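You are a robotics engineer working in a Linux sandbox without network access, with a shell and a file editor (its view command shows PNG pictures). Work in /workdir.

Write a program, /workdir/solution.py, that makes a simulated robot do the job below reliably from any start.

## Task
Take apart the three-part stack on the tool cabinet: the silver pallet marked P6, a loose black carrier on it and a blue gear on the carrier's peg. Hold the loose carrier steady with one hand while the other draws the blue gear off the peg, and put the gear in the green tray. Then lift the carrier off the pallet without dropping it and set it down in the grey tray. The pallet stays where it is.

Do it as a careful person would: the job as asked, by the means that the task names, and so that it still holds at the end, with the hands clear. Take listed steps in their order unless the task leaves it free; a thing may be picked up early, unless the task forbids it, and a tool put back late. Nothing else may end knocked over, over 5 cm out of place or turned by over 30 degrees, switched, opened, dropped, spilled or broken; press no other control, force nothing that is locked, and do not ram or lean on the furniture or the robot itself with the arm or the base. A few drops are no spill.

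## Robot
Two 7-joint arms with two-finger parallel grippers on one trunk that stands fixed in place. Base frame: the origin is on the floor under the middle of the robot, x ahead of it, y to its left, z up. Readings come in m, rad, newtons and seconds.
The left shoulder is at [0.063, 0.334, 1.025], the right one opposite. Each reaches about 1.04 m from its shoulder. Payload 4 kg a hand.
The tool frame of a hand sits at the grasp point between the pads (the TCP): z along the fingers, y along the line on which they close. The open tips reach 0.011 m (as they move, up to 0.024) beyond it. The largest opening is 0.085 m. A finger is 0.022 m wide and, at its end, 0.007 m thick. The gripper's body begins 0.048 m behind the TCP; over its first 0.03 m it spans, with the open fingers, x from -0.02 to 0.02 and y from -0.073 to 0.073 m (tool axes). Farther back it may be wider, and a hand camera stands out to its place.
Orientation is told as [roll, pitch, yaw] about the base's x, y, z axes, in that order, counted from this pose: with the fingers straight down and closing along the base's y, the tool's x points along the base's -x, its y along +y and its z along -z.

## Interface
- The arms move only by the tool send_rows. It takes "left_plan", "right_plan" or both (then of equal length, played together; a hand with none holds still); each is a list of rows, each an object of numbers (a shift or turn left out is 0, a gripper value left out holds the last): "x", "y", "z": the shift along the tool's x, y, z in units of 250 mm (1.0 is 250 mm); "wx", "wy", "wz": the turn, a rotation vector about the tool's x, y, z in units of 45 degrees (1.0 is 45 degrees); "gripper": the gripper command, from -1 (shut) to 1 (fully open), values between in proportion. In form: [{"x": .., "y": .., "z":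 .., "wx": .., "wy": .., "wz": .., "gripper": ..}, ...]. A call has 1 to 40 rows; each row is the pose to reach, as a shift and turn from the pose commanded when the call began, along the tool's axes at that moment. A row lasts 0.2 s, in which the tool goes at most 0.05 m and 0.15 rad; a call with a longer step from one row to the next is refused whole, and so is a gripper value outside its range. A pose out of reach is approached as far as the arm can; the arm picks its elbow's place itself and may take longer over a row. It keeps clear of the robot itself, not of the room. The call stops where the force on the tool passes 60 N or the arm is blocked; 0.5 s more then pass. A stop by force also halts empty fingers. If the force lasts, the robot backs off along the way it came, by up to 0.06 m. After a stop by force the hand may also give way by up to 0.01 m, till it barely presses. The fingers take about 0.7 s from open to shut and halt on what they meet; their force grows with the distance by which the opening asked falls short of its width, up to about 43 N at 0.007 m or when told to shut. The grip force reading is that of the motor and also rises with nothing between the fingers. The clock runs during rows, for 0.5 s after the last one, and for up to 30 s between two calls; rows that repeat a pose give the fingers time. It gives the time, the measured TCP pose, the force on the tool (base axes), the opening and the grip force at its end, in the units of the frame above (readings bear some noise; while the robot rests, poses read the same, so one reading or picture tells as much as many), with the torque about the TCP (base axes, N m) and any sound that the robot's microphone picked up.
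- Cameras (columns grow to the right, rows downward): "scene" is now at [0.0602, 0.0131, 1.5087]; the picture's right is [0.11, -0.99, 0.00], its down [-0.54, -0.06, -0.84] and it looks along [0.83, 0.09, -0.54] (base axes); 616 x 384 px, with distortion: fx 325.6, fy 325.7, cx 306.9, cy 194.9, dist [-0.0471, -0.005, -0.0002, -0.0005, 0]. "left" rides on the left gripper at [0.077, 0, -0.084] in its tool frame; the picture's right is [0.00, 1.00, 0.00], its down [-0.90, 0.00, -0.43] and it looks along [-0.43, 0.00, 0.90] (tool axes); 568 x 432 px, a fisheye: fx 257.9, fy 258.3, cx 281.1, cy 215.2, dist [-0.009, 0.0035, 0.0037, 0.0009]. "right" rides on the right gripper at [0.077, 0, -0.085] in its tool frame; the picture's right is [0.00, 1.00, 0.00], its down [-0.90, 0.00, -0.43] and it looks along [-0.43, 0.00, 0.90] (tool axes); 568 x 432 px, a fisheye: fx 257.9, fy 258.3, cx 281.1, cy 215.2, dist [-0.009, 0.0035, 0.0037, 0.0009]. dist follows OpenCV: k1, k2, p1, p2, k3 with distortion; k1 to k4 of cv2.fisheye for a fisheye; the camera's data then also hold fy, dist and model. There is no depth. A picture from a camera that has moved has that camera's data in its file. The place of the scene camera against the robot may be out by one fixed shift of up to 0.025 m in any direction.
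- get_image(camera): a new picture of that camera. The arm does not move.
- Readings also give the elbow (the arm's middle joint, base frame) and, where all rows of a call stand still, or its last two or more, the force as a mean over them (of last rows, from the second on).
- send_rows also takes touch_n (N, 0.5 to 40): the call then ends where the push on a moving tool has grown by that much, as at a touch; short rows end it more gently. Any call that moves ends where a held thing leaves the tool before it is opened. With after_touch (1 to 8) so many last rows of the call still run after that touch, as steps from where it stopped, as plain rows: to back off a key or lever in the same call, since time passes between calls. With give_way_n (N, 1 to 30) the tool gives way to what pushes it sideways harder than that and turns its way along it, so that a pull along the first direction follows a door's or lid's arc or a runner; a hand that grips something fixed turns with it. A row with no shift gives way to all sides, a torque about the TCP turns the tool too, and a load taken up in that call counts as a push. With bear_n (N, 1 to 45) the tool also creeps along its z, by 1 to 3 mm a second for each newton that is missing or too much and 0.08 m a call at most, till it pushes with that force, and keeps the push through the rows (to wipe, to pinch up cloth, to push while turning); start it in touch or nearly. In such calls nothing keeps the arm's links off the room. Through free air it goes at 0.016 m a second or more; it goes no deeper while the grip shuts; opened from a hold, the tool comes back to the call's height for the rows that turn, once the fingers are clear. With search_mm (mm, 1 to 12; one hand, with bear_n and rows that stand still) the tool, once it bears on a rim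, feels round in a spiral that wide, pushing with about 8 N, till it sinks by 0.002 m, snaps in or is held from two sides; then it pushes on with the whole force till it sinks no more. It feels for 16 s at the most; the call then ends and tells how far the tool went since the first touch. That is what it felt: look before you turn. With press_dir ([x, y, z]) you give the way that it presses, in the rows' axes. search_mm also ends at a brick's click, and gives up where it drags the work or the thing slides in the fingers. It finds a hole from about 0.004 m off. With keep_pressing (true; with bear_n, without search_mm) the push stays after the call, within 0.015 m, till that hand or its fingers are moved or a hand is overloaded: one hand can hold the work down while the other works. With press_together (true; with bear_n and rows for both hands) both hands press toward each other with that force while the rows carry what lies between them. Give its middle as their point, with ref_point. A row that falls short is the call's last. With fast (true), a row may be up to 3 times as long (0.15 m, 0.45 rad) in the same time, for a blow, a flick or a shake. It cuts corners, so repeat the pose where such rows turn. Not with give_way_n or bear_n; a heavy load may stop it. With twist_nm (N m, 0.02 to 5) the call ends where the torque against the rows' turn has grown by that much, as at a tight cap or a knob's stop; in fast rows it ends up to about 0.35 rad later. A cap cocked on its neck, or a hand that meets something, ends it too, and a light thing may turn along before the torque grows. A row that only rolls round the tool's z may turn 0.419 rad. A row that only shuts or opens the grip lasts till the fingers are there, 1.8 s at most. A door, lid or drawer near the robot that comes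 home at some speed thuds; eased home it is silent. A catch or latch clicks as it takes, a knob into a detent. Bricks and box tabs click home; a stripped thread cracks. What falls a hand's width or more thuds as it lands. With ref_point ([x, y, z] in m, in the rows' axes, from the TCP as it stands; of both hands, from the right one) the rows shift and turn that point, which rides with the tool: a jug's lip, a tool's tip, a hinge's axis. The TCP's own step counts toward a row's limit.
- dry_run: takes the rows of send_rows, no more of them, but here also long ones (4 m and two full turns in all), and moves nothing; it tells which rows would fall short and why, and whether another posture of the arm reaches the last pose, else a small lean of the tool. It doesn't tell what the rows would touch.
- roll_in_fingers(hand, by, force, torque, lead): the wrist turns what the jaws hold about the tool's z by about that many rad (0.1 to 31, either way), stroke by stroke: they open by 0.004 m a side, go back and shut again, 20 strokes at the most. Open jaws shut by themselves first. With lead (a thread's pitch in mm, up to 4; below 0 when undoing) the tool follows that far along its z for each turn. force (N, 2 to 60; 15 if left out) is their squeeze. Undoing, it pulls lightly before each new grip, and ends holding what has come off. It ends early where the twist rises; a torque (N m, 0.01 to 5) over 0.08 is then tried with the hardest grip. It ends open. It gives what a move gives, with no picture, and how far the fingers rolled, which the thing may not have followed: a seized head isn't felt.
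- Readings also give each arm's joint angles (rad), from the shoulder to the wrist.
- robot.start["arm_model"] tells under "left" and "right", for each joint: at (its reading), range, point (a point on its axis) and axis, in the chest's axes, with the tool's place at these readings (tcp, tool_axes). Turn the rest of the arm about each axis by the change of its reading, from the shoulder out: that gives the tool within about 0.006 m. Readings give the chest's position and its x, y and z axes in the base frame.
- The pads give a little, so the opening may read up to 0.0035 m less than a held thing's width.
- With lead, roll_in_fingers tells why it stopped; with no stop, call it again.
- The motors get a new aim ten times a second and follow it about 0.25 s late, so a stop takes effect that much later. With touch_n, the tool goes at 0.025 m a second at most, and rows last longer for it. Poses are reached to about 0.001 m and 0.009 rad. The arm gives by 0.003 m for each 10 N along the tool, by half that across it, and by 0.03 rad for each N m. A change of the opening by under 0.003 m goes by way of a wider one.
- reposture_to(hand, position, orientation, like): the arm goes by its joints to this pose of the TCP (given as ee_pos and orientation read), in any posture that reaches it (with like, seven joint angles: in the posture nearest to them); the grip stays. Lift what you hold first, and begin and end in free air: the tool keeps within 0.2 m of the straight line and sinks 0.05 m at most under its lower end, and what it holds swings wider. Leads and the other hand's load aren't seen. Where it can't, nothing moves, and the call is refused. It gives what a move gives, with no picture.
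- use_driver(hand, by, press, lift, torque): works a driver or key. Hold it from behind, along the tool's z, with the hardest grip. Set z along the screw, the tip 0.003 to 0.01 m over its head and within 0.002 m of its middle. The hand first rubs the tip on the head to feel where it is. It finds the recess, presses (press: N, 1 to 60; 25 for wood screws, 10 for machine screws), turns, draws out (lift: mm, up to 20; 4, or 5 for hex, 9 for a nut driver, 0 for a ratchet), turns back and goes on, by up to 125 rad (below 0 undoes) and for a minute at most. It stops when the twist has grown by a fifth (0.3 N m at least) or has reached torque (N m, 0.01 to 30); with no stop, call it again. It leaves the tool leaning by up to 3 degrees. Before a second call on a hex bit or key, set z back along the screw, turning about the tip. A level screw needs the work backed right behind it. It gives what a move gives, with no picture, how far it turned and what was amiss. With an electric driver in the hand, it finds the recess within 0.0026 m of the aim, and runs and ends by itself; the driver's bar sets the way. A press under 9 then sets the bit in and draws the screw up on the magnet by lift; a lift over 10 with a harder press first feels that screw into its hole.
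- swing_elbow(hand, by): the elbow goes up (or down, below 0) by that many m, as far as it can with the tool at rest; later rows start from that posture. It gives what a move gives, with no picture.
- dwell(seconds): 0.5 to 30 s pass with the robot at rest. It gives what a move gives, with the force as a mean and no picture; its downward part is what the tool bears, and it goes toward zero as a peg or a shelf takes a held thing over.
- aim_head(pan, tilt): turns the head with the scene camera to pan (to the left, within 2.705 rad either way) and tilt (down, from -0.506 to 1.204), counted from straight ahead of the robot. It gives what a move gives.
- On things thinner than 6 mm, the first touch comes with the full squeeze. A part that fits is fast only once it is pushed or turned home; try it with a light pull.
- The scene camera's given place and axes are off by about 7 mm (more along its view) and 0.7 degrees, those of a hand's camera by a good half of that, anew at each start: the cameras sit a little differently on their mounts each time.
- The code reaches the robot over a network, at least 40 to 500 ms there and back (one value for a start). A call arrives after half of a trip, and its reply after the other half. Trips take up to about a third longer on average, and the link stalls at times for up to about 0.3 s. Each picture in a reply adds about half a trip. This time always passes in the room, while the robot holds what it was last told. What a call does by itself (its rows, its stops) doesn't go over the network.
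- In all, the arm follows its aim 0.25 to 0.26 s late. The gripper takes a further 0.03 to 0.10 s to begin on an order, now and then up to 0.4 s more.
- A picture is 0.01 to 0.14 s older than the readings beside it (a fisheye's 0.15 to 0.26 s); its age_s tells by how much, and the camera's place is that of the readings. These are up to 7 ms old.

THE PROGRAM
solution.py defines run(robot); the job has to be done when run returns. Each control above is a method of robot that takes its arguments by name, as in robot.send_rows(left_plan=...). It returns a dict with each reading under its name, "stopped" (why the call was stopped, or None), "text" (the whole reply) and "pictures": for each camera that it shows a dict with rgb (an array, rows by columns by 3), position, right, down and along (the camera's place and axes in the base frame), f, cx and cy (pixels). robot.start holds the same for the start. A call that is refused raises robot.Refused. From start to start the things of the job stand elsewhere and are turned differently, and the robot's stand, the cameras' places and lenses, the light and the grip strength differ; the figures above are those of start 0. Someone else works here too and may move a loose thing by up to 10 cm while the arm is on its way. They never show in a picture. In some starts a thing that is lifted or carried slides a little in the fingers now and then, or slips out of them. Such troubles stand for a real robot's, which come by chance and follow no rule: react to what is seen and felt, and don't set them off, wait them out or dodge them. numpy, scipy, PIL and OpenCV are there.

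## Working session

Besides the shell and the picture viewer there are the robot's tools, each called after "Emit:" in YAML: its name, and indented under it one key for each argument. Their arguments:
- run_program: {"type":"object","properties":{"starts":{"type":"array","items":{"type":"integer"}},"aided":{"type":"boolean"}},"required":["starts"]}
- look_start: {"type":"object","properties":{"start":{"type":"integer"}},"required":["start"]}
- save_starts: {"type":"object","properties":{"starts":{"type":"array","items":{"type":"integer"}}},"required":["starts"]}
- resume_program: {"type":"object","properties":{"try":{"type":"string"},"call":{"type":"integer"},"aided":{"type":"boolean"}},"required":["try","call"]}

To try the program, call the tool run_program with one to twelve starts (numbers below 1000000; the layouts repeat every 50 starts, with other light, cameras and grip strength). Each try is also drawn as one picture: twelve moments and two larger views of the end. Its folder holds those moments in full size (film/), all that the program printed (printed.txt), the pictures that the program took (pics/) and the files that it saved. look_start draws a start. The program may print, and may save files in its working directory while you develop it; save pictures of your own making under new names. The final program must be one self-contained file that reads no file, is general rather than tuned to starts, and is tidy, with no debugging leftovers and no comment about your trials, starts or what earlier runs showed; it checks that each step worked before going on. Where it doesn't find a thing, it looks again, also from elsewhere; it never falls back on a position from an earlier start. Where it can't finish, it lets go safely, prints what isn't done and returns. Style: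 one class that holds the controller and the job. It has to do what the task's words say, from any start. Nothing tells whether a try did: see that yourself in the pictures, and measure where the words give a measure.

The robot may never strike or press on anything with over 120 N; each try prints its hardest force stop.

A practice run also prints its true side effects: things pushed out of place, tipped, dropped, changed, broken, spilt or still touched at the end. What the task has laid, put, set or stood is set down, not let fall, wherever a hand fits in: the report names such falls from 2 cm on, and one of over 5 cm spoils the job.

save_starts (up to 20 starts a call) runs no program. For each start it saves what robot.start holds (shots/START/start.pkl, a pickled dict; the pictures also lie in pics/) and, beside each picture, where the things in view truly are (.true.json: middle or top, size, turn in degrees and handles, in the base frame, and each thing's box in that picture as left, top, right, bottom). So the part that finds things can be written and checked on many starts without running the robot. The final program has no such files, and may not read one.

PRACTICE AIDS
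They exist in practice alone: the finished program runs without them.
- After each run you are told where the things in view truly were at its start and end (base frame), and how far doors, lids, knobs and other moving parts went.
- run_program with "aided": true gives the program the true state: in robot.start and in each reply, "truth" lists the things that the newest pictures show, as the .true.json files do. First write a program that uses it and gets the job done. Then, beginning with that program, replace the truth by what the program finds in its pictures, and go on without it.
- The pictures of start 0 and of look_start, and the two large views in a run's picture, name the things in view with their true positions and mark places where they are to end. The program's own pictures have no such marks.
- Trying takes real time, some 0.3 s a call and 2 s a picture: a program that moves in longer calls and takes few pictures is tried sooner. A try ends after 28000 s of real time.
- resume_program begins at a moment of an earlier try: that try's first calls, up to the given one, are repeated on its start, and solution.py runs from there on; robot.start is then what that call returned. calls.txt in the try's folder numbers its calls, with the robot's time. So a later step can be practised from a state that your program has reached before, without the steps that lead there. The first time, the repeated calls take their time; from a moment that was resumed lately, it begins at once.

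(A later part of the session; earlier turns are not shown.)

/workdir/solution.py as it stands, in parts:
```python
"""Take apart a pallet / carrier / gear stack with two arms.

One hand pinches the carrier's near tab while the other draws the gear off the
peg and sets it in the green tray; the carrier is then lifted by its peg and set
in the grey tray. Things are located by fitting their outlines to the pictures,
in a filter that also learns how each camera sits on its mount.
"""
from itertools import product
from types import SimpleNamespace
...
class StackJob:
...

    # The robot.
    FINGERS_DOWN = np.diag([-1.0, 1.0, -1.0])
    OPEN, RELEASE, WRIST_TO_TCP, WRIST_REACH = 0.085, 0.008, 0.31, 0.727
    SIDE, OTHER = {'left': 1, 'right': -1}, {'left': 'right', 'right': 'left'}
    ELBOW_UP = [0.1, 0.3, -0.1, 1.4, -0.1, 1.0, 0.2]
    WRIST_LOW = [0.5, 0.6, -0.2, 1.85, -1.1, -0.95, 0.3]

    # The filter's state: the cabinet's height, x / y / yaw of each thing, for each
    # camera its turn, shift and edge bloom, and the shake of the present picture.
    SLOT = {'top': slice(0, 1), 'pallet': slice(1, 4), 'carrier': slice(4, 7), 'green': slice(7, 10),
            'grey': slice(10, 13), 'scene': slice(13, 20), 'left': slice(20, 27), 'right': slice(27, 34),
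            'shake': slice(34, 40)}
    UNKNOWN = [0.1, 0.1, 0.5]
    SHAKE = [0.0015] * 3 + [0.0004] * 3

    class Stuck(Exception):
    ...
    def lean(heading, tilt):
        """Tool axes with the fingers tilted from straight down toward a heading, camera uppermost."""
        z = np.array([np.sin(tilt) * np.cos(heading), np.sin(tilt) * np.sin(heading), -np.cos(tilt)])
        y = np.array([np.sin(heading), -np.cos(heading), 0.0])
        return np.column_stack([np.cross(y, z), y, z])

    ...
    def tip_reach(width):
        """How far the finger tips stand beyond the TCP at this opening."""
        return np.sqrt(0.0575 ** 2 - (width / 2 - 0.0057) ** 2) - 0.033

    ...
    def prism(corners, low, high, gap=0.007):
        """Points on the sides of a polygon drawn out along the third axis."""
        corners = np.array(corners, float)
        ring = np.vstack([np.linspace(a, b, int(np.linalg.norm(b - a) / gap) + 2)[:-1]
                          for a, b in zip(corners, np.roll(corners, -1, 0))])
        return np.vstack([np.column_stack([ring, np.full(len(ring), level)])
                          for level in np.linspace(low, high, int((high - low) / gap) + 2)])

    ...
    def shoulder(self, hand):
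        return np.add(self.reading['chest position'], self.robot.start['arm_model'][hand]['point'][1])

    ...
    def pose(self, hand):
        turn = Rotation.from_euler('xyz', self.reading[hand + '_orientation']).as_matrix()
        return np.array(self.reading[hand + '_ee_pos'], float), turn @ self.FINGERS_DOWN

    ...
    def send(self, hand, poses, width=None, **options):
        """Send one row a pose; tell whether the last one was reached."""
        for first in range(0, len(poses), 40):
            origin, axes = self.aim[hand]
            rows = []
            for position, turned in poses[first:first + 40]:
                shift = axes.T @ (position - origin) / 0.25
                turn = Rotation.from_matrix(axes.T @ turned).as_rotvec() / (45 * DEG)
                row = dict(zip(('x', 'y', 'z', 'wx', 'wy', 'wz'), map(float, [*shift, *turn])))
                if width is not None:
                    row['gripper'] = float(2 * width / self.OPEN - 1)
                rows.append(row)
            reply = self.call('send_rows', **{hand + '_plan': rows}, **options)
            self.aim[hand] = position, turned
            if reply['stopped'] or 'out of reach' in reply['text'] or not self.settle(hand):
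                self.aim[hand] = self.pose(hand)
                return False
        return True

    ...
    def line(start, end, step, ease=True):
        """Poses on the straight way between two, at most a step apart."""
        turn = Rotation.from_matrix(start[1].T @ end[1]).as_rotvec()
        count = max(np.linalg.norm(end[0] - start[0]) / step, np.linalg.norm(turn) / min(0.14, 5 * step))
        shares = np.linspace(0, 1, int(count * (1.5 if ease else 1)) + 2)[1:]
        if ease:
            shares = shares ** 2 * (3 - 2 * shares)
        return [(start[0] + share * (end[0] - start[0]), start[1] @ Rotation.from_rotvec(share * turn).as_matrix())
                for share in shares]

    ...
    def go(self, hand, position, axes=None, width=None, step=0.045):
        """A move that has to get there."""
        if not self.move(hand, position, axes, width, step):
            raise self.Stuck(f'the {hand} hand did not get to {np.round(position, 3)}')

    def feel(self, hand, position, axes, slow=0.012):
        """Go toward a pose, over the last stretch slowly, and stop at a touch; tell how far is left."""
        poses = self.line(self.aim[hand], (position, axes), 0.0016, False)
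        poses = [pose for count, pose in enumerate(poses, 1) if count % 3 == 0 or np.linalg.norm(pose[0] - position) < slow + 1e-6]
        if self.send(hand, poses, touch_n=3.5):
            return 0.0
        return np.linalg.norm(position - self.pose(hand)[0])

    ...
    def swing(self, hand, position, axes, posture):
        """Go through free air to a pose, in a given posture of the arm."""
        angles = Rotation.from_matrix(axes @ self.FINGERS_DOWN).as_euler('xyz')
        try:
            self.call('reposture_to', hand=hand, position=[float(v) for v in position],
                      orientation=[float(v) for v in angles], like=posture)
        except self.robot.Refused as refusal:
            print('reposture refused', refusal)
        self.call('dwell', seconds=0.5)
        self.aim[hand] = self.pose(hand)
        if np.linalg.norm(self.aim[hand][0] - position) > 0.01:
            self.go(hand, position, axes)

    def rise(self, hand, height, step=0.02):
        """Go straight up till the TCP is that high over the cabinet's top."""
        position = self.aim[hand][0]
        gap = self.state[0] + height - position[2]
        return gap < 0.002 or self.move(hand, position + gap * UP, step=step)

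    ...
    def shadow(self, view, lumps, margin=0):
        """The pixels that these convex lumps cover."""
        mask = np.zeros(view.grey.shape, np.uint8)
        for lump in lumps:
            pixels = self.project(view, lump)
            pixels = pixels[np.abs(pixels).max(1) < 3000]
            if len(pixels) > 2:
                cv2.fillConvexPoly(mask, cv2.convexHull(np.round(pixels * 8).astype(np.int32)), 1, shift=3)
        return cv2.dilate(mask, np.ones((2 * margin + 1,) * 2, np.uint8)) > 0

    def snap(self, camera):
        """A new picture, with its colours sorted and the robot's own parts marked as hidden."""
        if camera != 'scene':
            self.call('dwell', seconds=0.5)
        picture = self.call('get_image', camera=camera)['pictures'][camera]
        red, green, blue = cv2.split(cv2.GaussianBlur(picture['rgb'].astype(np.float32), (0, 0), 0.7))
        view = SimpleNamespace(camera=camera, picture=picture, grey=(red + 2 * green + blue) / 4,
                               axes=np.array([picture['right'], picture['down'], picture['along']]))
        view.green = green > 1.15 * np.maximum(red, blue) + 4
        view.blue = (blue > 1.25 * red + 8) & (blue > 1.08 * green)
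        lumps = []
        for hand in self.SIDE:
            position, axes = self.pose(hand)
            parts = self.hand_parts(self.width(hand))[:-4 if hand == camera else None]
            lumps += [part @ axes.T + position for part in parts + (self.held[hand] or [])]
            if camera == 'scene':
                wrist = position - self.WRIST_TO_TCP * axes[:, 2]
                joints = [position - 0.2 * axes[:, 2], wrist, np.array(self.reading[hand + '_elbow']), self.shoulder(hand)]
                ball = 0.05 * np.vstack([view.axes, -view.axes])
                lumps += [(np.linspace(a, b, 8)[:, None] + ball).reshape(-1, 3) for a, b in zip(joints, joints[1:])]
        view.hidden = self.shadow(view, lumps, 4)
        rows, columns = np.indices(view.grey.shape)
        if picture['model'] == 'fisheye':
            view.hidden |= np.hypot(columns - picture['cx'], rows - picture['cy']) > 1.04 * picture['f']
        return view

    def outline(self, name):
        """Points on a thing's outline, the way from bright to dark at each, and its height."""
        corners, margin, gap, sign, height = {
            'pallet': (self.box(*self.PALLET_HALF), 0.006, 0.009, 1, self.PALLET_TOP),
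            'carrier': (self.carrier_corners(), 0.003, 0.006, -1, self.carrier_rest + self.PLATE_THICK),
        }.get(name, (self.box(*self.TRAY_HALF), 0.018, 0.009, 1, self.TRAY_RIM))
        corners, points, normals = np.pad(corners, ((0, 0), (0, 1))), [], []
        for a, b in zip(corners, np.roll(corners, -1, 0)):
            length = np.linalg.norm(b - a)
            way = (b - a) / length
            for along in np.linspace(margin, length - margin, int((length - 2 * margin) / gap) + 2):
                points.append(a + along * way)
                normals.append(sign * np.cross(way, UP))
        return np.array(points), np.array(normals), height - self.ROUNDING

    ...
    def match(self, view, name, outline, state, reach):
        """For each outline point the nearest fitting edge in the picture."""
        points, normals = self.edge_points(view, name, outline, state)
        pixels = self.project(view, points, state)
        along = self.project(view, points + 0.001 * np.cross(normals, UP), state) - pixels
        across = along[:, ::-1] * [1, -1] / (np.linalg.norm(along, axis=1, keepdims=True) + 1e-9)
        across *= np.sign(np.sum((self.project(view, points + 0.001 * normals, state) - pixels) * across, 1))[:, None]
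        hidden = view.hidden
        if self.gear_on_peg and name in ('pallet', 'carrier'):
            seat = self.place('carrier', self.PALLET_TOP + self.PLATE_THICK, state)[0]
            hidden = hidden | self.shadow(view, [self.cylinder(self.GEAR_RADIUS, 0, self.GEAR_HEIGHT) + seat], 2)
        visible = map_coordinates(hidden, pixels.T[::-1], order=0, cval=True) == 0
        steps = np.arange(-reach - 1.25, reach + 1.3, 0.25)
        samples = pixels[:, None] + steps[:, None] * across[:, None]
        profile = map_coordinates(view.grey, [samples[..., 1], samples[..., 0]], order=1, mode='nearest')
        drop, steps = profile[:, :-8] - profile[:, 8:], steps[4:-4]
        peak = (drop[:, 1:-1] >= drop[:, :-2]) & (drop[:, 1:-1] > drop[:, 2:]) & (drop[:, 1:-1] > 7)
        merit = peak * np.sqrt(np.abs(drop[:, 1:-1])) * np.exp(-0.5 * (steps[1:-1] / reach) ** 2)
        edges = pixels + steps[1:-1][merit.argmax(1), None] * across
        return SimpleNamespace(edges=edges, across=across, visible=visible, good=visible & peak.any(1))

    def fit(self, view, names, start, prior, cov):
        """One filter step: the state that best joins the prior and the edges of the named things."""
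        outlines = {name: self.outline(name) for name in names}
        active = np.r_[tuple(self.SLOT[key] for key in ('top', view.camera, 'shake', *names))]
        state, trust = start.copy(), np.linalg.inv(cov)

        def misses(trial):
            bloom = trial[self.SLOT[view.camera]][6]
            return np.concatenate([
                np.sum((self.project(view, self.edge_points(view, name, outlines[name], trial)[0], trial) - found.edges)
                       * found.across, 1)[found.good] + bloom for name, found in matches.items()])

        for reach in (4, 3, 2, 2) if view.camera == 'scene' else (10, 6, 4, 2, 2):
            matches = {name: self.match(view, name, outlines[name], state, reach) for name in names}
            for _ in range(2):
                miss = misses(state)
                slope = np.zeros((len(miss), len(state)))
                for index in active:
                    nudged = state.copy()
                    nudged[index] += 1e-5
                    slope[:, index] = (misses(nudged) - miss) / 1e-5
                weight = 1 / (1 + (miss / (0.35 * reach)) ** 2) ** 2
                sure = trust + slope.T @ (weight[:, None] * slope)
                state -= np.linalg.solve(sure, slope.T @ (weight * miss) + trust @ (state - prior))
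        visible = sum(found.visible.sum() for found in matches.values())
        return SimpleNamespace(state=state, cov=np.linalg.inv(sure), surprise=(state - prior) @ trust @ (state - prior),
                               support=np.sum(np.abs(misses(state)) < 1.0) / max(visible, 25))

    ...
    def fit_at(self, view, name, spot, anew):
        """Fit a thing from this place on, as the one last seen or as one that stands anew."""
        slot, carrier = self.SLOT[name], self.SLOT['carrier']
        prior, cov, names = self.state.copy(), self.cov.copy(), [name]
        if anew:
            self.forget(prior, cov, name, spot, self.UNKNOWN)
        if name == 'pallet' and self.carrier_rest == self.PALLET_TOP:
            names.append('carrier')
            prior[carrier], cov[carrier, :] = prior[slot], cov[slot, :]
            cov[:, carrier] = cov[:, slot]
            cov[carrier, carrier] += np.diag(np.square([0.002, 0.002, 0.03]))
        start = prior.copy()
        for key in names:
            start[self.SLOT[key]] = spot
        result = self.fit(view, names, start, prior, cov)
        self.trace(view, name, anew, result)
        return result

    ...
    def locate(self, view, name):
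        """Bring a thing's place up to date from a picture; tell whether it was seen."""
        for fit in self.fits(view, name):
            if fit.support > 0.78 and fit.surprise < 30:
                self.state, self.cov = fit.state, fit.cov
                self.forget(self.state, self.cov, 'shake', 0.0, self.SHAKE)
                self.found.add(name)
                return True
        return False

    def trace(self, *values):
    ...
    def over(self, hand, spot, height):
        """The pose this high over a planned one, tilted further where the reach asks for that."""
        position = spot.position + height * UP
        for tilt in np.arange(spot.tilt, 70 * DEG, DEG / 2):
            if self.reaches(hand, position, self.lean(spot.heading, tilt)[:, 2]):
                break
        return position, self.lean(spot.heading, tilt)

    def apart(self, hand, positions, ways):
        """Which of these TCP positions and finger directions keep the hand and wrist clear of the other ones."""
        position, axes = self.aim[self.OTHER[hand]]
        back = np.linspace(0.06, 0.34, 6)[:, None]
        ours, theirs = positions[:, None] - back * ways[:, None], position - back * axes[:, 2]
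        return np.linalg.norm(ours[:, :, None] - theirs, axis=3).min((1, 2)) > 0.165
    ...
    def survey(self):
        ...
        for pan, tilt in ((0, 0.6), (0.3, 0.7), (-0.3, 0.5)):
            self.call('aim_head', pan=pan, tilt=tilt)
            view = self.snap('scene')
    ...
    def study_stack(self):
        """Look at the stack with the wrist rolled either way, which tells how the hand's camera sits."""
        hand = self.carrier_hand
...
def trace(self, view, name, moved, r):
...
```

View /tmp/m.png

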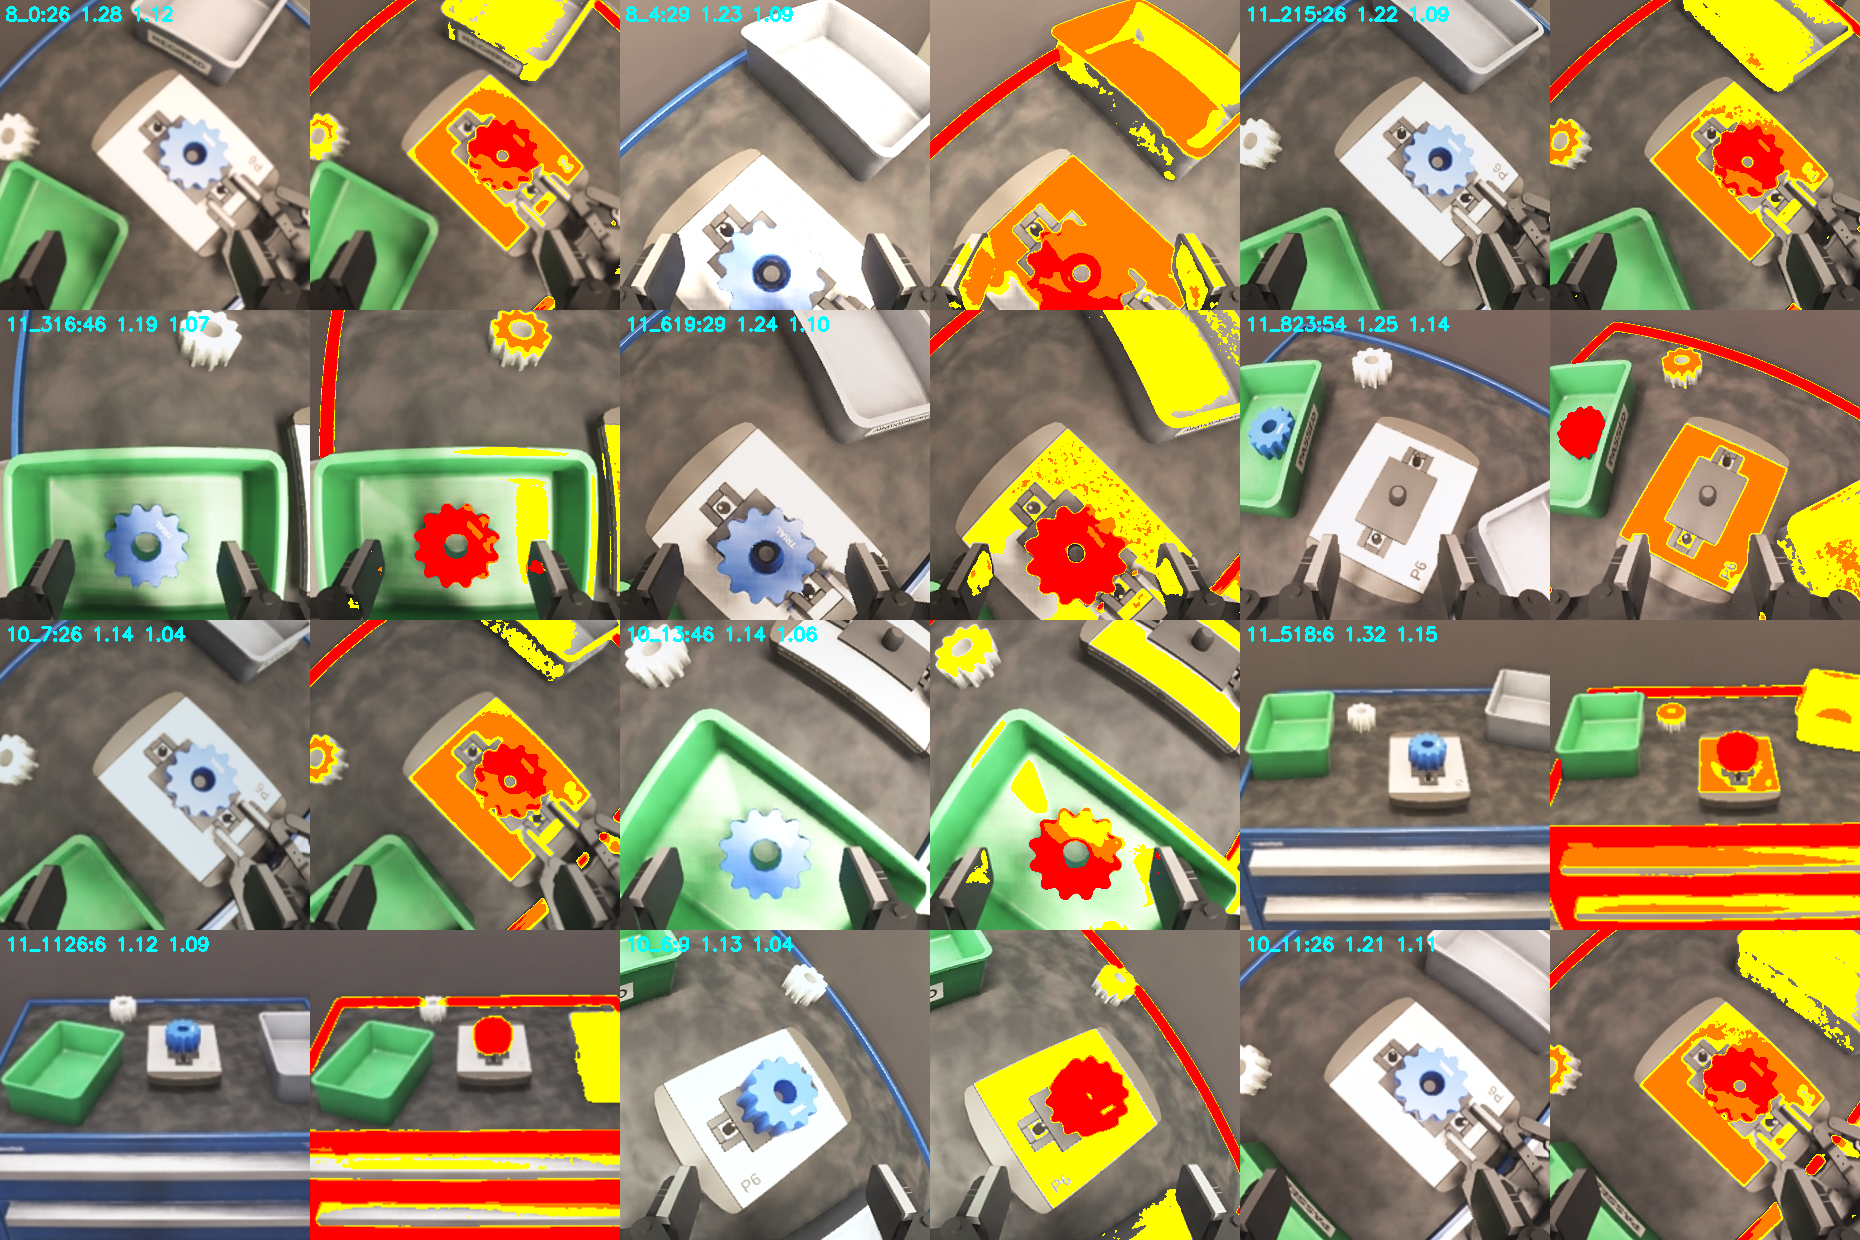

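```bash
cd /workdir && cp dev/job.py dev/job_v2.py && cat > dev/job.py <<'E'
"""Take apart a pallet / carrier / gear stack with two arms.

One hand pinches the carrier's near tab while the other draws the gear off the
peg and sets it in the green tray; the carrier is then lifted by its peg and set
in the grey tray. Things are located by fitting their outlines to the pictures,
in a filter that also learns how each camera sits on its mount. After any
trouble the hands withdraw, everything is looked at again and the step is redone.
"""
from itertools import product
from types import SimpleNamespace

import cv2
import numpy as np
from scipy.ndimage import map_coordinates
from scipy.optimize import least_squares
from scipy.spatial.transform import Rotation

UP = np.array([0.0, 0.0, 1.0])
DEG = np.pi / 180


class StackJob:
    # The things, in m; heights count from the cabinet's top.
    CABINET_HEIGHT = 0.96
    PALLET_HALF, BUMPER_HALF, PALLET_TOP = (0.077, 0.067), (0.101, 0.067), 0.037
    PIN_OFFSET, PIN_RADIUS, PIN_TOP = 0.05, 0.005, 0.058
    PLATE_HALF, TAB_HALF, PLATE_THICK = (0.041, 0.030), (0.063, 0.016), 0.005
    PEG_RADIUS, PEG_LENGTH = 0.009, 0.02
    GEAR_RADIUS, GEAR_HEIGHT = 0.034, 0.037
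    TRAY_HALF, TRAY_INNER, TRAY_RIM, TRAY_FLOOR = (0.1038, 0.0738), (0.096, 0.066), 0.07, 0.004
    ROUNDING = 0.0015  # a rounded edge shows this much under the top face
    TRAY_FOR = {'gear': 'green', 'carrier': 'grey'}
    TRIES = 6

    # The robot.
    FINGERS_DOWN = np.diag([-1.0, 1.0, -1.0])
    OPEN, RELEASE, WRIST_TO_TCP, WRIST_REACH = 0.085, 0.008, 0.31, 0.727
    SIDE, OTHER = {'left': 1, 'right': -1}, {'left': 'right', 'right': 'left'}
    ELBOW_UP = [0.1, 0.3, -0.1, 1.4, -0.1, 1.0, 0.2]
    WRIST_LOW = [0.5, 0.6, -0.2, 1.85, -1.1, -0.95, 0.3]

    # The filter's state: the cabinet's height; x, y and yaw of each thing, for the carrier also its height
    # and slant; each camera's turn, shift and edge bloom; and the shake of the present picture.
    SLOT = {'top': slice(0, 1), 'pallet': slice(1, 4), 'green': slice(4, 7), 'grey': slice(7, 10),
            'carrier': slice(10, 16), 'scene': slice(16, 23), 'left': slice(23, 30), 'right': slice(30, 37),
            'shake': slice(37, 43)}
    UNKNOWN = [0.1, 0.1, 0.5, 0.02, 0.2, 0.2]
    SEATED = [0.002, 0.002, 0.03, 1e-4, 1e-3, 1e-3]
    SHAKE = [0.0015] * 3 + [0.0004] * 3

    class Trouble(Exception):
        """A step didn't go as planned."""

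    def __init__(self, robot):
        self.robot = robot
        self.reading = dict(robot.start)
        self.aim = {hand: self.pose(hand) for hand in self.SIDE}
        self.load = {hand: None for hand in self.SIDE}
        self.hand_for = {}
        self.gear = None  # the gear's middle, once it is off the peg
        self.carrier_seated = True
        self.pinching = False
        self.found = set()
        head, wrist = [0.012] * 3 + [0.018] * 3 + [0.4], [0.007] * 3 + [0.004, 0.004, 0.006, 0.5]
        self.cov = np.diag(np.square([0.005] + self.UNKNOWN[:3] * 3 + self.UNKNOWN + head + wrist * 2 + self.SHAKE))
        self.state = np.zeros(len(self.cov))
        self.state[0] = self.CABINET_HEIGHT

    # ------------------------------------------------------------------ geometry

    @staticmethod
    def turn(yaw):
        return Rotation.from_rotvec([0, 0, yaw]).as_matrix()

    @staticmethod
    def lean(heading, tilt):
        """Tool axes with the fingers tilted from straight down toward a heading, camera uppermost."""
        z = np.array([np.sin(tilt) * np.cos(heading), np.sin(tilt) * np.sin(heading), -np.cos(tilt)])
        y = np.array([np.sin(heading), -np.cos(heading), 0.0])
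        return np.column_stack([np.cross(y, z), y, z])

    @staticmethod
    def tip_reach(width):
        """How far the finger tips stand beyond the TCP at this opening."""
        return np.sqrt(0.0575 ** 2 - (width / 2 - 0.0057) ** 2) - 0.033

    @staticmethod
    def prism(corners, low, high, gap=0.007):
        """Points on the sides of a polygon drawn out along the third axis."""
        corners = np.array(corners, float)
        ring = np.vstack([np.linspace(a, b, int(np.linalg.norm(b - a) / gap) + 2)[:-1]
                          for a, b in zip(corners, np.roll(corners, -1, 0))])
        return np.vstack([np.column_stack([ring, np.full(len(ring), level)])
                          for level in np.linspace(low, high, int((high - low) / gap) + 2)])

    @staticmethod
    def box(half_x, half_y):
        return [(half_x, half_y), (-half_x, half_y), (-half_x, -half_y), (half_x, -half_y)]

    @classmethod
    def cylinder(cls, radius, low, high):
        angles = np.arange(24) * 15 * DEG
        return cls.prism(radius * np.column_stack([np.cos(angles), np.sin(angles)]), low, high, 0.01)

    @classmethod
    def hand_lumps(cls, width):
        """The gripper as convex lumps of points in the tool frame; the last four lie behind its camera."""
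        tip, half, shut = cls.tip_reach(width), width / 2, 1 - width / cls.OPEN

        def lump(corners, low, high):
            return cls.prism(corners, low, high)[:, [2, 0, 1]]

        pad = lump([(half, tip), (half + 0.007, tip), (half + 0.009, tip - 0.038), (half, tip - 0.038)], -0.011, 0.011)
        outer_link = lump([(half + 0.007, tip - 0.028), (half + 0.031, tip - 0.048),
                           (0.069 - 0.007 * shut, 0.024 * shut - 0.09), (0.035, -0.092), (half + 0.005, tip - 0.05)],
                          -0.014, 0.014)
        inner_link = lump([(half + 0.003, tip - 0.039), (half + 0.014, tip - 0.042), (0.02, -0.08), (0.007, -0.075)],
                          -0.02, 0.02)
        palm = lump([(-0.02, -0.063), (0.02, -0.063), (0.043, -0.078), (0.043, -0.1), (-0.043, -0.1), (-0.043, -0.078)],
                    -0.03, 0.03)
        plug = lump(np.add(cls.box(0.013, 0.019), (0, -0.106)), -0.056, -0.03)
        camera = lump(np.add(cls.box(0.013, 0.016), (0, -0.096)), 0.067, 0.099)
        visor = lump(np.add(cls.box(0.047, 0.015), (0, -0.155)), 0.039, 0.075)
        fingers = [part * [1, side, 1] for part in (pad, outer_link, inner_link) for side in (1, -1)]
        return fingers + [palm, plug, cls.cylinder(0.038, -0.2, -0.1), camera, visor]

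    @classmethod
    def carrier_corners(cls):
        (px, py), (tx, ty) = cls.PLATE_HALF, cls.TAB_HALF
        end = [(px, -py), (px, -ty), (tx, -ty), (tx, ty), (px, ty), (px, py)]
        return end + [(-x, -y) for x, y in end]

    def place(self, name, height=0.0, state=None):
        """The point this high over the middle of a thing's underside, and the thing's axes."""
        state = self.state if state is None else state
        x, y, yaw, lift, roll, pitch = np.append(state[self.SLOT[name]], [0, 0, 0])[:6]
        axes = Rotation.from_euler('zxy', [yaw, roll, pitch]).as_matrix()
        return np.array([x, y, state[0] + lift]) + height * axes[:, 2], axes

    def ground(self, points, margin):
        """The height of what stands under each point: the cabinet, the pallet with its pins, or a tray."""
        blocks = [('pallet', 0, np.add(self.BUMPER_HALF, margin), self.PALLET_TOP),
                  ('pallet', self.PIN_OFFSET, self.PIN_RADIUS + margin, self.PIN_TOP)]
        for tray in self.TRAY_FOR.values():
            blocks += [(tray, 0, np.add(self.TRAY_HALF, margin), self.TRAY_RIM),
                       (tray, 0, np.subtract(self.TRAY_INNER, margin), self.TRAY_FLOOR)]
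        heights = np.zeros(len(points))
        for name, offset, half, top in blocks:
            middle, frame = self.place(name)
            heights[(np.abs(np.abs((points - middle) @ frame[:, :2]) - (offset, 0)) < half).all(1)] = top
        return self.state[0] + heights

    def shoulder(self, hand):
        return np.add(self.reading['chest position'], self.robot.start['arm_model'][hand]['point'][1])

    def heading(self, hand, point):
        way = point - self.shoulder(hand)
        return np.arctan2(way[1], way[0])

    def reaches(self, hand, position, way):
        return np.linalg.norm(position - self.WRIST_TO_TCP * way - self.shoulder(hand), axis=-1) < self.WRIST_REACH

    @staticmethod
    def spot(position, heading, tilt, slant=np.eye(3), **more):
        """A planned tool pose: the axes of lean(), turned further by the slant of the thing to grasp."""
        return SimpleNamespace(position=position, heading=heading, tilt=tilt, slant=slant, **more)

    def over(self, hand, spot, height):
        """The pose this high over a planned one, tilted further where the reach asks for that."""
        position = spot.position + height * UP
        for tilt in spot.tilt + np.arange(0, 30, 0.5) * DEG:
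            axes = spot.slant @ self.lean(spot.heading, tilt)
            if self.reaches(hand, position, axes[:, 2]):
                break
        return position, axes

    # -------------------------------------------------------------------- motion

    def call(self, control, **arguments):
        reply = getattr(self.robot, control)(**arguments)
        self.reading.update(reply)
        return reply

    def pose(self, hand):
        turn = Rotation.from_euler('xyz', self.reading[hand + '_orientation']).as_matrix()
        return np.array(self.reading[hand + '_ee_pos'], float), turn @ self.FINGERS_DOWN

    def width(self, hand):
        return self.reading[hand + '_width']

    def settle(self, hand):
        """Wait till a hand has come to rest; tell whether that is where it was sent."""
        position, axes = self.aim[hand]
        before = np.full(3, np.inf)
        for _ in range(4):
            at = self.pose(hand)[0]
            if np.linalg.norm(at - position) < 0.003 or np.linalg.norm(at - before) < 0.0005:
                break
            before = at
            self.call('dwell', seconds=0.5)
        at, facing = self.pose(hand)
        return np.linalg.norm(at - position) < 0.008 and Rotation.from_matrix(facing.T @ axes).magnitude() < 0.04

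    def send(self, hand, poses, width=None, **options):
        """Send one row a pose; tell whether the last one was reached."""
        arrived = True
        while poses and arrived:
            origin, axes = self.aim[hand]
            rows = []
            for position, turned in poses[:40]:
                shift = axes.T @ (position - origin) / 0.25
                turn = Rotation.from_matrix(axes.T @ turned).as_rotvec() / (45 * DEG)
                rows.append(dict(zip(('x', 'y', 'z', 'wx', 'wy', 'wz'), map(float, [*shift, *turn]))))
                if width is not None:
                    rows[-1]['gripper'] = float(np.clip(2 * width / self.OPEN - 1, -1, 1))
            reply = self.call('send_rows', **{hand + '_plan': rows}, **options)
            self.aim[hand], poses = (position, turned), poses[40:]
            arrived = not reply['stopped'] and 'out of reach' not in reply['text'] and self.settle(hand)
            if not arrived:
                self.call('dwell', seconds=0.5)
                self.aim[hand] = self.pose(hand)
            self.check_load(hand)
        return arrived

    def check_load(self, hand):
        load = self.load[hand]
        if load and self.width(hand) < load.width / 2:
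            self.unload(hand)
            raise self.Trouble(f'the {load.part} slipped out of the fingers')

    def unload(self, hand):
        """Note that a hand's load has left it, and now lies somewhere about under it."""
        part, self.load[hand] = self.load[hand].part, None
        below = np.append(self.pose(hand)[0][:2], self.state[0] + self.GEAR_HEIGHT)
        if part == 'gear':
            self.gear = below
        else:
            self.found.discard('carrier')
            self.forget(self.state, self.cov, 'carrier', [*below[:2], 0, 0, 0, 0], self.UNKNOWN)

    @staticmethod
    def line(start, end, step, ease=True):
        """Poses on the straight way between two, at most a step apart."""
        turn = Rotation.from_matrix(start[1].T @ end[1]).as_rotvec()
        count = max(np.linalg.norm(end[0] - start[0]) / step, np.linalg.norm(turn) / min(0.14, 5 * step))
        shares = np.linspace(0, 1, int(count * (1.5 if ease else 1)) + 2)[1:]
        if ease:
            shares = shares ** 2 * (3 - 2 * shares)
        return [(start[0] + share * (end[0] - start[0]), start[1] @ Rotation.from_rotvec(share * turn).as_matrix())
                for share in shares]

    def move(self, hand, position, axes, width=None, step=0.04):
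        return self.send(hand, self.line(self.aim[hand], (position, axes), step) + [(position, axes)], width)

    def go(self, hand, position, axes, width=None, step=0.04):
        """A move that has to get there."""
        if not self.move(hand, position, axes, width, step):
            raise self.Trouble(f'the {hand} hand did not get to {np.round(position, 3)}')

    def feel(self, hand, position, axes, slow):
        """Go toward a pose, over the last stretch slowly, and stop at a touch; tell how far is left."""
        poses = [pose for count, pose in enumerate(self.line(self.aim[hand], (position, axes), 0.0016, False), 1)
                 if count % 3 == 0 or np.linalg.norm(pose[0] - position) < slow]
        if self.send(hand, poses, touch_n=3.5):
            return 0.0
        return np.linalg.norm(position - self.pose(hand)[0])

    def grip(self, hand, width):
        self.send(hand, [self.aim[hand]] * 3, width)
        return self.width(hand)

    def swing(self, hand, position, axes, posture):
        """Go through free air to a pose, in a given posture of the arm."""
        angles = Rotation.from_matrix(axes @ self.FINGERS_DOWN).as_euler('xyz')
        try:
            self.call('reposture_to', hand=hand, position=position.tolist(), orientation=angles.tolist(), like=posture)
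            self.call('dwell', seconds=0.5)
        except self.robot.Refused:
            self.go(hand, position, axes)
        self.aim[hand] = self.pose(hand)
        if np.linalg.norm(self.aim[hand][0] - position) > 0.02:
            raise self.Trouble(f'the {hand} arm did not get to {np.round(position, 3)}')

    def rise(self, hand, height):
        """Go straight up till the TCP is that high over the cabinet's top."""
        position, axes = self.aim[hand]
        heading, tilt = np.arctan2(axes[1, 2], axes[0, 2]), np.arccos(np.clip(-axes[2, 2], -1, 1))
        here = self.spot(position, heading, tilt, axes @ self.lean(heading, tilt).T)
        way = self.state[0] + height - position[2]
        if way > 0.002:
            self.move(hand, *self.over(hand, here, way), step=0.015)

    def withdraw(self, hand):
        """Take an empty hand off the things and out of the scene camera's view of them."""
        position = self.shoulder(hand) + [0.45, 0.05 * self.SIDE[hand], 0.17]
        if np.linalg.norm(self.pose(hand)[0] - position) > 0.02:
            if self.pose(hand)[0][2] < self.state[0] + 0.1:
                self.grip(hand, self.width(hand) + self.RELEASE)
            self.pinching = self.pinching and hand != self.hand_for['carrier']
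            self.rise(hand, 0.18)
            self.swing(hand, position, self.lean(0.0, 25 * DEG), self.ELBOW_UP)

    # -------------------------------------------------------------------- seeing

    def project(self, view, points, state=None):
        state = self.state if state is None else state
        picture = view.picture
        fix = state[self.SLOT[view.camera]][:6] + state[self.SLOT['shake']]
        shift = fix[3:] if view.camera == 'scene' else fix[3:] @ view.axes
        local = (points - picture['position'] - shift) @ view.axes.T @ Rotation.from_rotvec(fix[:3]).as_matrix()
        x, y, z = np.moveaxis(local, -1, 0)
        k, radius = picture['dist'], np.hypot(x, y) + 1e-9
        angle = np.arctan2(radius, z)
        if picture['model'] == 'fisheye':
            scale = angle * np.polyval([k[3], k[2], k[1], k[0], 1], angle ** 2) / radius
            u, v = x * scale, y * scale
        else:
            x, y = x / np.maximum(z, 1e-3), y / np.maximum(z, 1e-3)
            square = np.minimum(x * x + y * y, 2.5)
            scale = np.polyval([k[4], k[1], k[0], 1], square)
            u = x * scale + 2 * k[2] * x * y + k[3] * (square + 2 * x * x)
            v = y * scale + 2 * k[3] * x * y + k[2] * (square + 2 * y * y)
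        pixels = np.stack([picture['f'] * u + picture['cx'], picture['fy'] * v + picture['cy']], -1)
        return np.where((angle < 1.4)[..., None], pixels, -1e4)

    def shadow(self, view, lumps, margin):
        """The pixels that these convex lumps cover."""
        mask = np.zeros(view.grey.shape, np.uint8)
        for lump in lumps:
            pixels = self.project(view, lump)
            pixels = pixels[np.abs(pixels).max(1) < 3000]
            if len(pixels) > 2:
                cv2.fillConvexPoly(mask, cv2.convexHull(np.round(pixels * 8).astype(np.int32)), 1, shift=3)
        return cv2.dilate(mask, np.ones((2 * margin + 1,) * 2, np.uint8)) > 0

    def snap(self, camera):
        """A new picture, with its colours sorted and the robot's own parts marked as hidden."""
        self.call('dwell', seconds=0.5)
        picture = self.call('get_image', camera=camera)['pictures'][camera]
        red, green, blue = cv2.split(cv2.GaussianBlur(picture['rgb'].astype(np.float32), (0, 0), 0.7))
        view = SimpleNamespace(camera=camera, picture=picture, grey=(red + 2 * green + blue) / 4,
                               axes=np.array([picture['right'], picture['down'], picture['along']]),
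                               green=green > 1.15 * np.maximum(red, blue) + 4,
                               blue=(blue > 1.2 * red + 8) & (blue > 1.03 * green))
        lumps = []
        for hand, load in self.load.items():
            position, axes = self.pose(hand)
            own = self.hand_lumps(self.width(hand))[:-4 if hand == camera else None]
            lumps += [lump @ axes.T + position for lump in own + (load.lumps if load else [])]
            if camera == 'scene':
                joints = [position - 0.2 * axes[:, 2], position - self.WRIST_TO_TCP * axes[:, 2],
                          np.array(self.reading[hand + '_elbow']), self.shoulder(hand)]
                ball = 0.05 * np.vstack([view.axes, -view.axes])
                lumps += [(np.linspace(a, b, 8)[:, None] + ball).reshape(-1, 3) for a, b in zip(joints, joints[1:])]
        view.hidden = self.shadow(view, lumps, 4)
        if picture['model'] == 'fisheye':
            rows, columns = np.indices(view.grey.shape)
            view.hidden |= np.hypot(columns - picture['cx'], rows - picture['cy']) > 1.04 * picture['f']
        return view

    def outline(self, name):
        """Points on a thing's outline, the way from bright to dark at each, and its height."""
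        corners, margin, gap, sign, height = {
            'pallet': (self.box(*self.PALLET_HALF), 0.006, 0.009, 1, self.PALLET_TOP),
            'carrier': (self.carrier_corners(), 0.003, 0.006, -1, self.PLATE_THICK),
        }.get(name, (self.box(*self.TRAY_HALF), 0.018, 0.009, 1, self.TRAY_RIM))
        corners, points, normals = np.pad(corners, ((0, 0), (0, 1))), [], []
        for a, b in zip(corners, np.roll(corners, -1, 0)):
            length = np.linalg.norm(b - a)
            way = (b - a) / length
            for along in np.linspace(margin, length - margin, int((length - 2 * margin) / gap) + 2):
                points.append(a + along * way)
                normals.append(sign * np.cross(way, UP))
        return np.array(points), np.array(normals), height - self.ROUNDING

    def edge_points(self, view, name, outline, state):
        points, normals, height = outline
        middle, axes = self.place(name, height, state)
        points, normals = points @ axes.T + middle, normals @ axes.T
        if name == 'carrier':
            facing = np.sum((view.picture['position'] - points) * normals, 1) < 0
            points = points - np.outer(facing, self.PLATE_THICK * axes[:, 2])
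        return points, normals

    def match(self, view, name, outline, state, reach):
        """For each outline point the nearest fitting edge in the picture."""
        points, normals = self.edge_points(view, name, outline, state)
        pixels = self.project(view, points, state)
        along = self.project(view, points + 0.001 * np.cross(normals, UP), state) - pixels
        across = along[:, ::-1] * [1, -1] / (np.linalg.norm(along, axis=1, keepdims=True) + 1e-9)
        across *= np.sign(np.sum((self.project(view, points + 0.001 * normals, state) - pixels) * across, 1))[:, None]
        hidden = view.hidden
        if self.gear is None and name in ('pallet', 'carrier'):
            seat = self.place('carrier', self.PLATE_THICK, state)[0]
            hidden = hidden | self.shadow(view, [self.cylinder(self.GEAR_RADIUS, 0, self.GEAR_HEIGHT) + seat], 2)
        visible = map_coordinates(hidden, pixels.T[::-1], order=0, cval=True) == 0
        steps = np.arange(-reach - 1.25, reach + 1.3, 0.25)
        samples = pixels[:, None] + steps[:, None] * across[:, None]
        profile = map_coordinates(view.grey, [samples[..., 1], samples[..., 0]], order=1, mode='nearest')
        drop, steps = profile[:, :-8] - profile[:, 8:], steps[5:-5]
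        if name == 'carrier' and not self.carrier_seated:
            drop = np.abs(drop)
        peak = (drop[:, 1:-1] >= drop[:, :-2]) & (drop[:, 1:-1] > drop[:, 2:]) & (drop[:, 1:-1] > 7)
        merit = peak * np.sqrt(np.abs(drop[:, 1:-1])) * np.exp(-0.5 * (steps / reach) ** 2)
        edges = pixels + steps[merit.argmax(1), None] * across
        return SimpleNamespace(edges=edges, across=across, visible=visible, good=visible & peak.any(1))

    def fit(self, view, names, start, prior, cov):
        """One filter step: the state that best joins the prior and the edges of the named things."""
        outlines = {name: self.outline(name) for name in names}
        active = np.r_[tuple(self.SLOT[key] for key in ('top', view.camera, 'shake', *names))]
        state, trust = start.copy(), np.linalg.inv(cov)

        def misses(trial):
            gaps = []
            for name, found in matches.items():
                pixels = self.project(view, self.edge_points(view, name, outlines[name], trial)[0], trial)
                gaps.append(np.sum((pixels - found.edges) * found.across, 1)[found.good])
            return np.concatenate(gaps) + trial[self.SLOT[view.camera]][6]

        for reach in (4, 3, 2, 2) if view.camera == 'scene' else (10, 6, 4, 2, 2):
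            matches = {name: self.match(view, name, outlines[name], state, reach) for name in names}
            for _ in range(2):
                miss = misses(state)
                slope = np.zeros((len(miss), len(state)))
                for index in active:
                    nudged = state.copy()
                    nudged[index] += 1e-5
                    slope[:, index] = (misses(nudged) - miss) / 1e-5
                weight = 1 / (1 + (miss / (0.35 * reach)) ** 2) ** 2
                sure = trust + slope.T @ (weight[:, None] * slope)
                state -= np.linalg.solve(sure, slope.T @ (weight * miss) + trust @ (state - prior))
        visible = sum(found.visible.sum() for found in matches.values())
        return SimpleNamespace(state=state, cov=np.linalg.inv(sure), surprise=(state - prior) @ trust @ (state - prior),
                               support=np.sum(np.abs(misses(state)) < 1.0) / max(visible, 25))

    def search(self, view, name, around, span, yaws):
        """The places near a given one where the picture best shows this thing's outline and colour."""
        cell, border = 0.004, 32
        count = int(span / cell)
        offsets = cell * np.arange(-count - border, count + border + 1)
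        points, normals, height = self.outline(name)
        level = self.state[0] + height + (around[3] if name == 'carrier' else 0)
        grid = np.stack(np.meshgrid(around[0] + offsets, around[1] + offsets, [level], indexing='ij'), -1)
        pixels = self.project(view, grid[:, :, 0]).astype(np.float32)

        def flat(image, outside=0.0):
            return cv2.remap(image.astype(np.float32), pixels, None, cv2.INTER_LINEAR, borderValue=outside)

        def gather(image, spots):
            cells = np.round(spots[:, :2] / cell).astype(int) + border
            return sum(image[i:i + 2 * count + 1, j:j + 2 * count + 1] for i, j in cells)

        seen = (flat(view.hidden, 1.0) < 0.1).astype(np.float32)
        if not seen.any():
            return []
        light = np.log(flat(view.grey) + 10)
        slopes = np.gradient(light)
        plain = 1 - flat(view.green | view.blue)
        pale = plain * np.clip((light - np.percentile(light[seen > 0], 30) - 0.15) / 0.25, 0, 1)
        inner = np.array(list(product(np.linspace(-1, 1, 5), np.linspace(-1, 1, 4), [0])))
        flanks = np.array(list(product(np.linspace(-0.06, 0.03, 4), (-0.055, 0.055), [0])))
        patches = {'pallet': [(pale, flanks), (1 - 0.4 * pale, inner * [0.03, 0.018, 0])],
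                   'carrier': [(plain * (1 - 0.4 * pale), inner * [0.035, 0.022, 0])],
                   'green': [(flat(view.green), inner * [0.08, 0.05, 0])],
                   'grey': [(pale, inner * [0.08, 0.05, 0])]}[name]
        peaks = []
        for yaw in yaws:
            axes, score = self.turn(yaw), 0.0
            for normal in np.unique(np.round(normals), axis=0):
                x, y, _ = axes @ normal
                edge = cv2.dilate(np.clip(-(slopes[0] * x + slopes[1] * y) / 0.15, 0, 1).astype(np.float32), None)
                score = score + gather(edge * seen + 0.3 * (1 - seen), points[normals @ normal > 0.5] @ axes.T)
            score /= len(points)
            for colour, spots in patches:
                score *= gather(colour * seen + 0.75 * (1 - seen), spots @ axes.T) / len(spots)
            score = cv2.blur(score, (3, 3))
            i, j = np.unravel_index(score.argmax(), score.shape)
            peaks.append((score[i, j], np.r_[around[:2] + offsets[[i + border, j + border]], yaw, around[3:]]))
        spots = []
        for score, spot in sorted(peaks, key=lambda peak: -peak[0]):
            if score > 0.25 and all(np.linalg.norm(spot[:2] - other[:2]) > 0.03 or abs(np.sin(spot[2] - other[2])) > 0.3
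                                    for other in spots):
                spots.append(spot)
        return spots[:3]

    def forget(self, state, cov, name, value, spread):
        slot = self.SLOT[name]
        state[slot] = value
        cov[slot, :], cov[:, slot] = 0, 0
        cov[slot, slot] = np.diag(np.square(spread[:len(value)]))

    def fit_at(self, view, name, spot, anew):
        """Fit a thing from this place on, as the one last seen or as one that stands anew."""
        slot, prior, cov, names = self.SLOT[name], self.state.copy(), self.cov.copy(), [name]
        if anew:
            self.forget(prior, cov, name, spot, self.UNKNOWN)
        start = prior.copy()
        start[slot] = spot
        if name == 'pallet' and self.carrier_seated:
            carrier = self.SLOT['carrier']
            tie = np.eye(len(cov))
            tie[carrier, carrier], tie[carrier, slot] = 0, np.eye(6, 3)
            prior, start, cov = tie @ prior, tie @ start, tie @ cov @ tie.T
            prior[carrier][3] = start[carrier][3] = self.PALLET_TOP
            cov[carrier, carrier] += np.diag(np.square(self.SEATED))
            names.append('carrier')
        return self.fit(view, names, start, prior, cov)

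    def fits(self, view, name):
        """Fits of a thing: where it was, close by, and anywhere it may have got to."""
        slot = self.SLOT[name]
        around, span = self.state[slot].copy(), 0.16
        if name in self.found:
            doubt = np.sqrt(np.trace(self.cov[slot, slot][:2, :2]))
            yield self.fit_at(view, name, around, False)
            for spot in self.search(view, name, around, 0.016 + 2 * doubt, around[2] + np.array([-4, 0, 4]) * DEG)[:1]:
                yield self.fit_at(view, name, spot, False)
        elif name != 'carrier':
            around[:2], span = self.shoulder('left')[:2] * [1, 0] + [0.75, 0], 0.48
        yaws = np.arange(-90, 90, 5) * DEG
        if name == 'carrier':
            spots = [spot for lift in (0.002, 0.02, self.PALLET_TOP, self.PIN_TOP)
                     for spot in self.search(view, name, np.r_[around[:3], lift, 0, 0], span, yaws)]
        else:
            spots = self.search(view, name, around, span, yaws)
        if name == 'pallet':  # in bright light its bumpers pass for its ends
            spots = [spot + shift * self.turn(spot[2])[:, 0] for spot in spots for shift in (0, -0.02, 0.02)]
        yield from sorted((self.fit_at(view, name, spot, True) for spot in spots), key=lambda fit: -fit.support)

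    def locate(self, view, name):
        """Bring a thing's place up to date from a picture; tell whether it was seen."""
        if name == 'carrier' and self.carrier_seated:
            name = 'pallet'
        for fit in self.fits(view, name):
            if fit.support > 0.78 and fit.surprise < 30:
                self.state, self.cov = fit.state, fit.cov
                self.forget(self.state, self.cov, 'shake', np.zeros(6), self.SHAKE)
                self.found.add(name)
                return True
        return False

    def look(self, camera, *names):
        view = self.snap(camera)
        return all([self.locate(view, name) for name in names])

    def triangulate(self, sights, guess):
        """The point that shows at these (view, pixel) pairs; a single sight leaves its height as guessed."""
        def misses(point):
            return np.concatenate([self.project(view, point) - pixel for view, pixel in sights]
                                  + [[(point[2] - guess[2]) / 0.02]])

        return least_squares(misses, guess, x_scale=0.01).x

    def sight_gear(self, view, guess):
        """The middle of the round blue patch of the gear's size that shows nearest to a guessed place."""
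        size = 3 if view.camera == 'scene' else 7
        blue = cv2.morphologyEx((view.blue & ~view.hidden).astype(np.uint8), cv2.MORPH_OPEN, np.ones((size, size)))
        best, nearest = None, 0.35
        for contour in cv2.findContours(blue, cv2.RETR_EXTERNAL, cv2.CHAIN_APPROX_SIMPLE)[0]:
            pixel, radius = cv2.minEnclosingCircle(contour)
            if radius > 6 and cv2.contourArea(cv2.convexHull(contour)) > 0.5 * np.pi * radius ** 2:
                point = self.triangulate([(view, pixel)], guess)
                span = radius / view.picture['f'] * np.linalg.norm(point - view.picture['position'])
                if 0.7 < span / self.GEAR_RADIUS < 1.45 and np.linalg.norm(point - guess) < nearest:
                    best, nearest = (view, pixel), np.linalg.norm(point - guess)
        return best

    # ------------------------------------------------------------------ planning

    def apart(self, hand, positions, ways):
        """Which of these TCP positions and finger directions keep the hand and wrist clear of the other ones."""
        position, axes = self.aim[self.OTHER[hand]]
        back = np.linspace(0.06, 0.34, 6)[:, None]
        ours, theirs = positions[:, None] - back * ways[:, None], position - back * axes[:, 2]
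        return np.linalg.norm(ours[:, :, None] - theirs, axis=3).min((1, 2)) > 0.165

    def plan_drop(self, hand, load):
        """The best pose for setting a load on its tray's floor; a gap stays only where the hand can't fit in."""
        middle, frame = self.place(self.TRAY_FOR[load.part])
        points = np.vstack(load.lumps)
        body = np.vstack(self.hand_lumps(load.width) + self.hand_lumps(load.width + self.RELEASE) + [points])
        swings = np.arange(-80, 81, 4) * DEG
        headings = self.heading(hand, middle) + swings
        turns = Rotation.from_rotvec(np.outer(headings, UP)).as_matrix()
        best = None
        for gap, tip in product((0.0, 0.007, 0.014, 0.024, 0.034), np.arange(-20, 13, 2) * DEG):
            cost = 0.6 * gap + 0.025 * abs(tip)
            if load.tilt + tip < 10 * DEG or (best and best.merit > 0.014 - cost):
                continue
            axes, height = self.lean(0.0, load.tilt + tip), self.TRAY_FLOOR + gap + load.depth
            early = max(-(points @ axes[2]).min() - load.depth, 0.0)
            inside = body[body @ axes[2] + height < self.TRAY_RIM + 0.005] @ axes[:2].T
            spread = (frame.T @ turns)[:, :2, :2] @ cv2.convexHull(inside.astype(np.float32))[:, 0].T
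            low, high, ways = spread.min(2), spread.max(2), turns @ axes[:, 2]
            spare = self.TRAY_INNER - (high - low) / 2
            nearer = np.sign((self.shoulder(hand) - middle + self.WRIST_TO_TCP * ways) @ frame[:, :2])
            for margin in (0.04, 0.02, 0.012, 0.009, 0.006):
                room = np.minimum(spare.min(1), margin)
                shifts = nearer * np.maximum(spare - margin, 0) - (low + high) / 2
                spots = middle + height * UP + shifts @ frame[:, :2].T
                fine = (room > 0.005) & self.reaches(hand, spots + 0.006 * UP, ways) & self.apart(hand, spots, ways)
                merit = np.where(fine, np.minimum(room, 0.012) + 0.05 * room - 0.002 * swings ** 2 - cost, -1.0)
                index = merit.argmax()
                if fine[index] and (best is None or merit[index] > best.merit):
                    best = self.spot(spots[index], headings[index], load.tilt + tip, merit=merit[index], early=early,
                                     hover=self.TRAY_RIM + 0.02 - gap + early)
        return best

    def plan_pick(self, part, grasps, lumps, width, gape):
        """Of these grasps, the one that is in reach, has room for the open hand and suits the tray best."""
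        hand, body, best = self.hand_for[part], np.vstack(self.hand_lumps(gape)), None
        for pick in sorted(grasps, key=lambda grasp: grasp.cost):
            if best and best.merit > 0.012 - pick.cost:
                break
            axes = pick.slant @ self.lean(pick.heading, pick.tilt)
            points = body @ axes.T + pick.position
            if (not self.reaches(hand, pick.position + 0.03 * UP, axes[:, 2])
                    or (points[:, 2] < self.ground(points, 0.003)).any()):
                continue
            pick.part, pick.width, pick.gape = part, width, gape
            pick.lumps = [(lump - pick.position) @ axes for lump in lumps]
            drop = self.plan_drop(hand, pick)
            pick.merit = (drop.merit if drop else -1.0) - pick.cost
            if best is None or pick.merit > best.merit:
                best = pick
        if best is None:
            raise self.Trouble(f'the {hand} hand has no way to grasp the {part}')
        return best

    def view_pose(self, hand, point, swing=0.0, roll=0.0):
        """A pose from which the hand's camera looks at a place aslant, where nothing glares."""
        axes = self.lean(self.heading(hand, point) + swing, 48 * DEG)
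        return np.append(point[:2], self.state[0] + 0.09) - 0.105 * axes[:, 2], axes @ self.turn(roll)

    # ------------------------------------------------------------- finding things

    def survey(self):
        """Look over the cabinet from the head, and share out the work between the hands."""
        missing = {'pallet', 'green', 'grey'}
        for pan, tilt in ((0.0, 0.6), (0.3, 0.7), (-0.3, 0.5), (0.0, 0.6)):
            self.call('aim_head', pan=pan, tilt=tilt)
            view = self.snap('scene')
            missing -= {name for name in sorted(missing) if self.locate(view, name)}
            if not missing:
                break
        for hand in self.SIDE:
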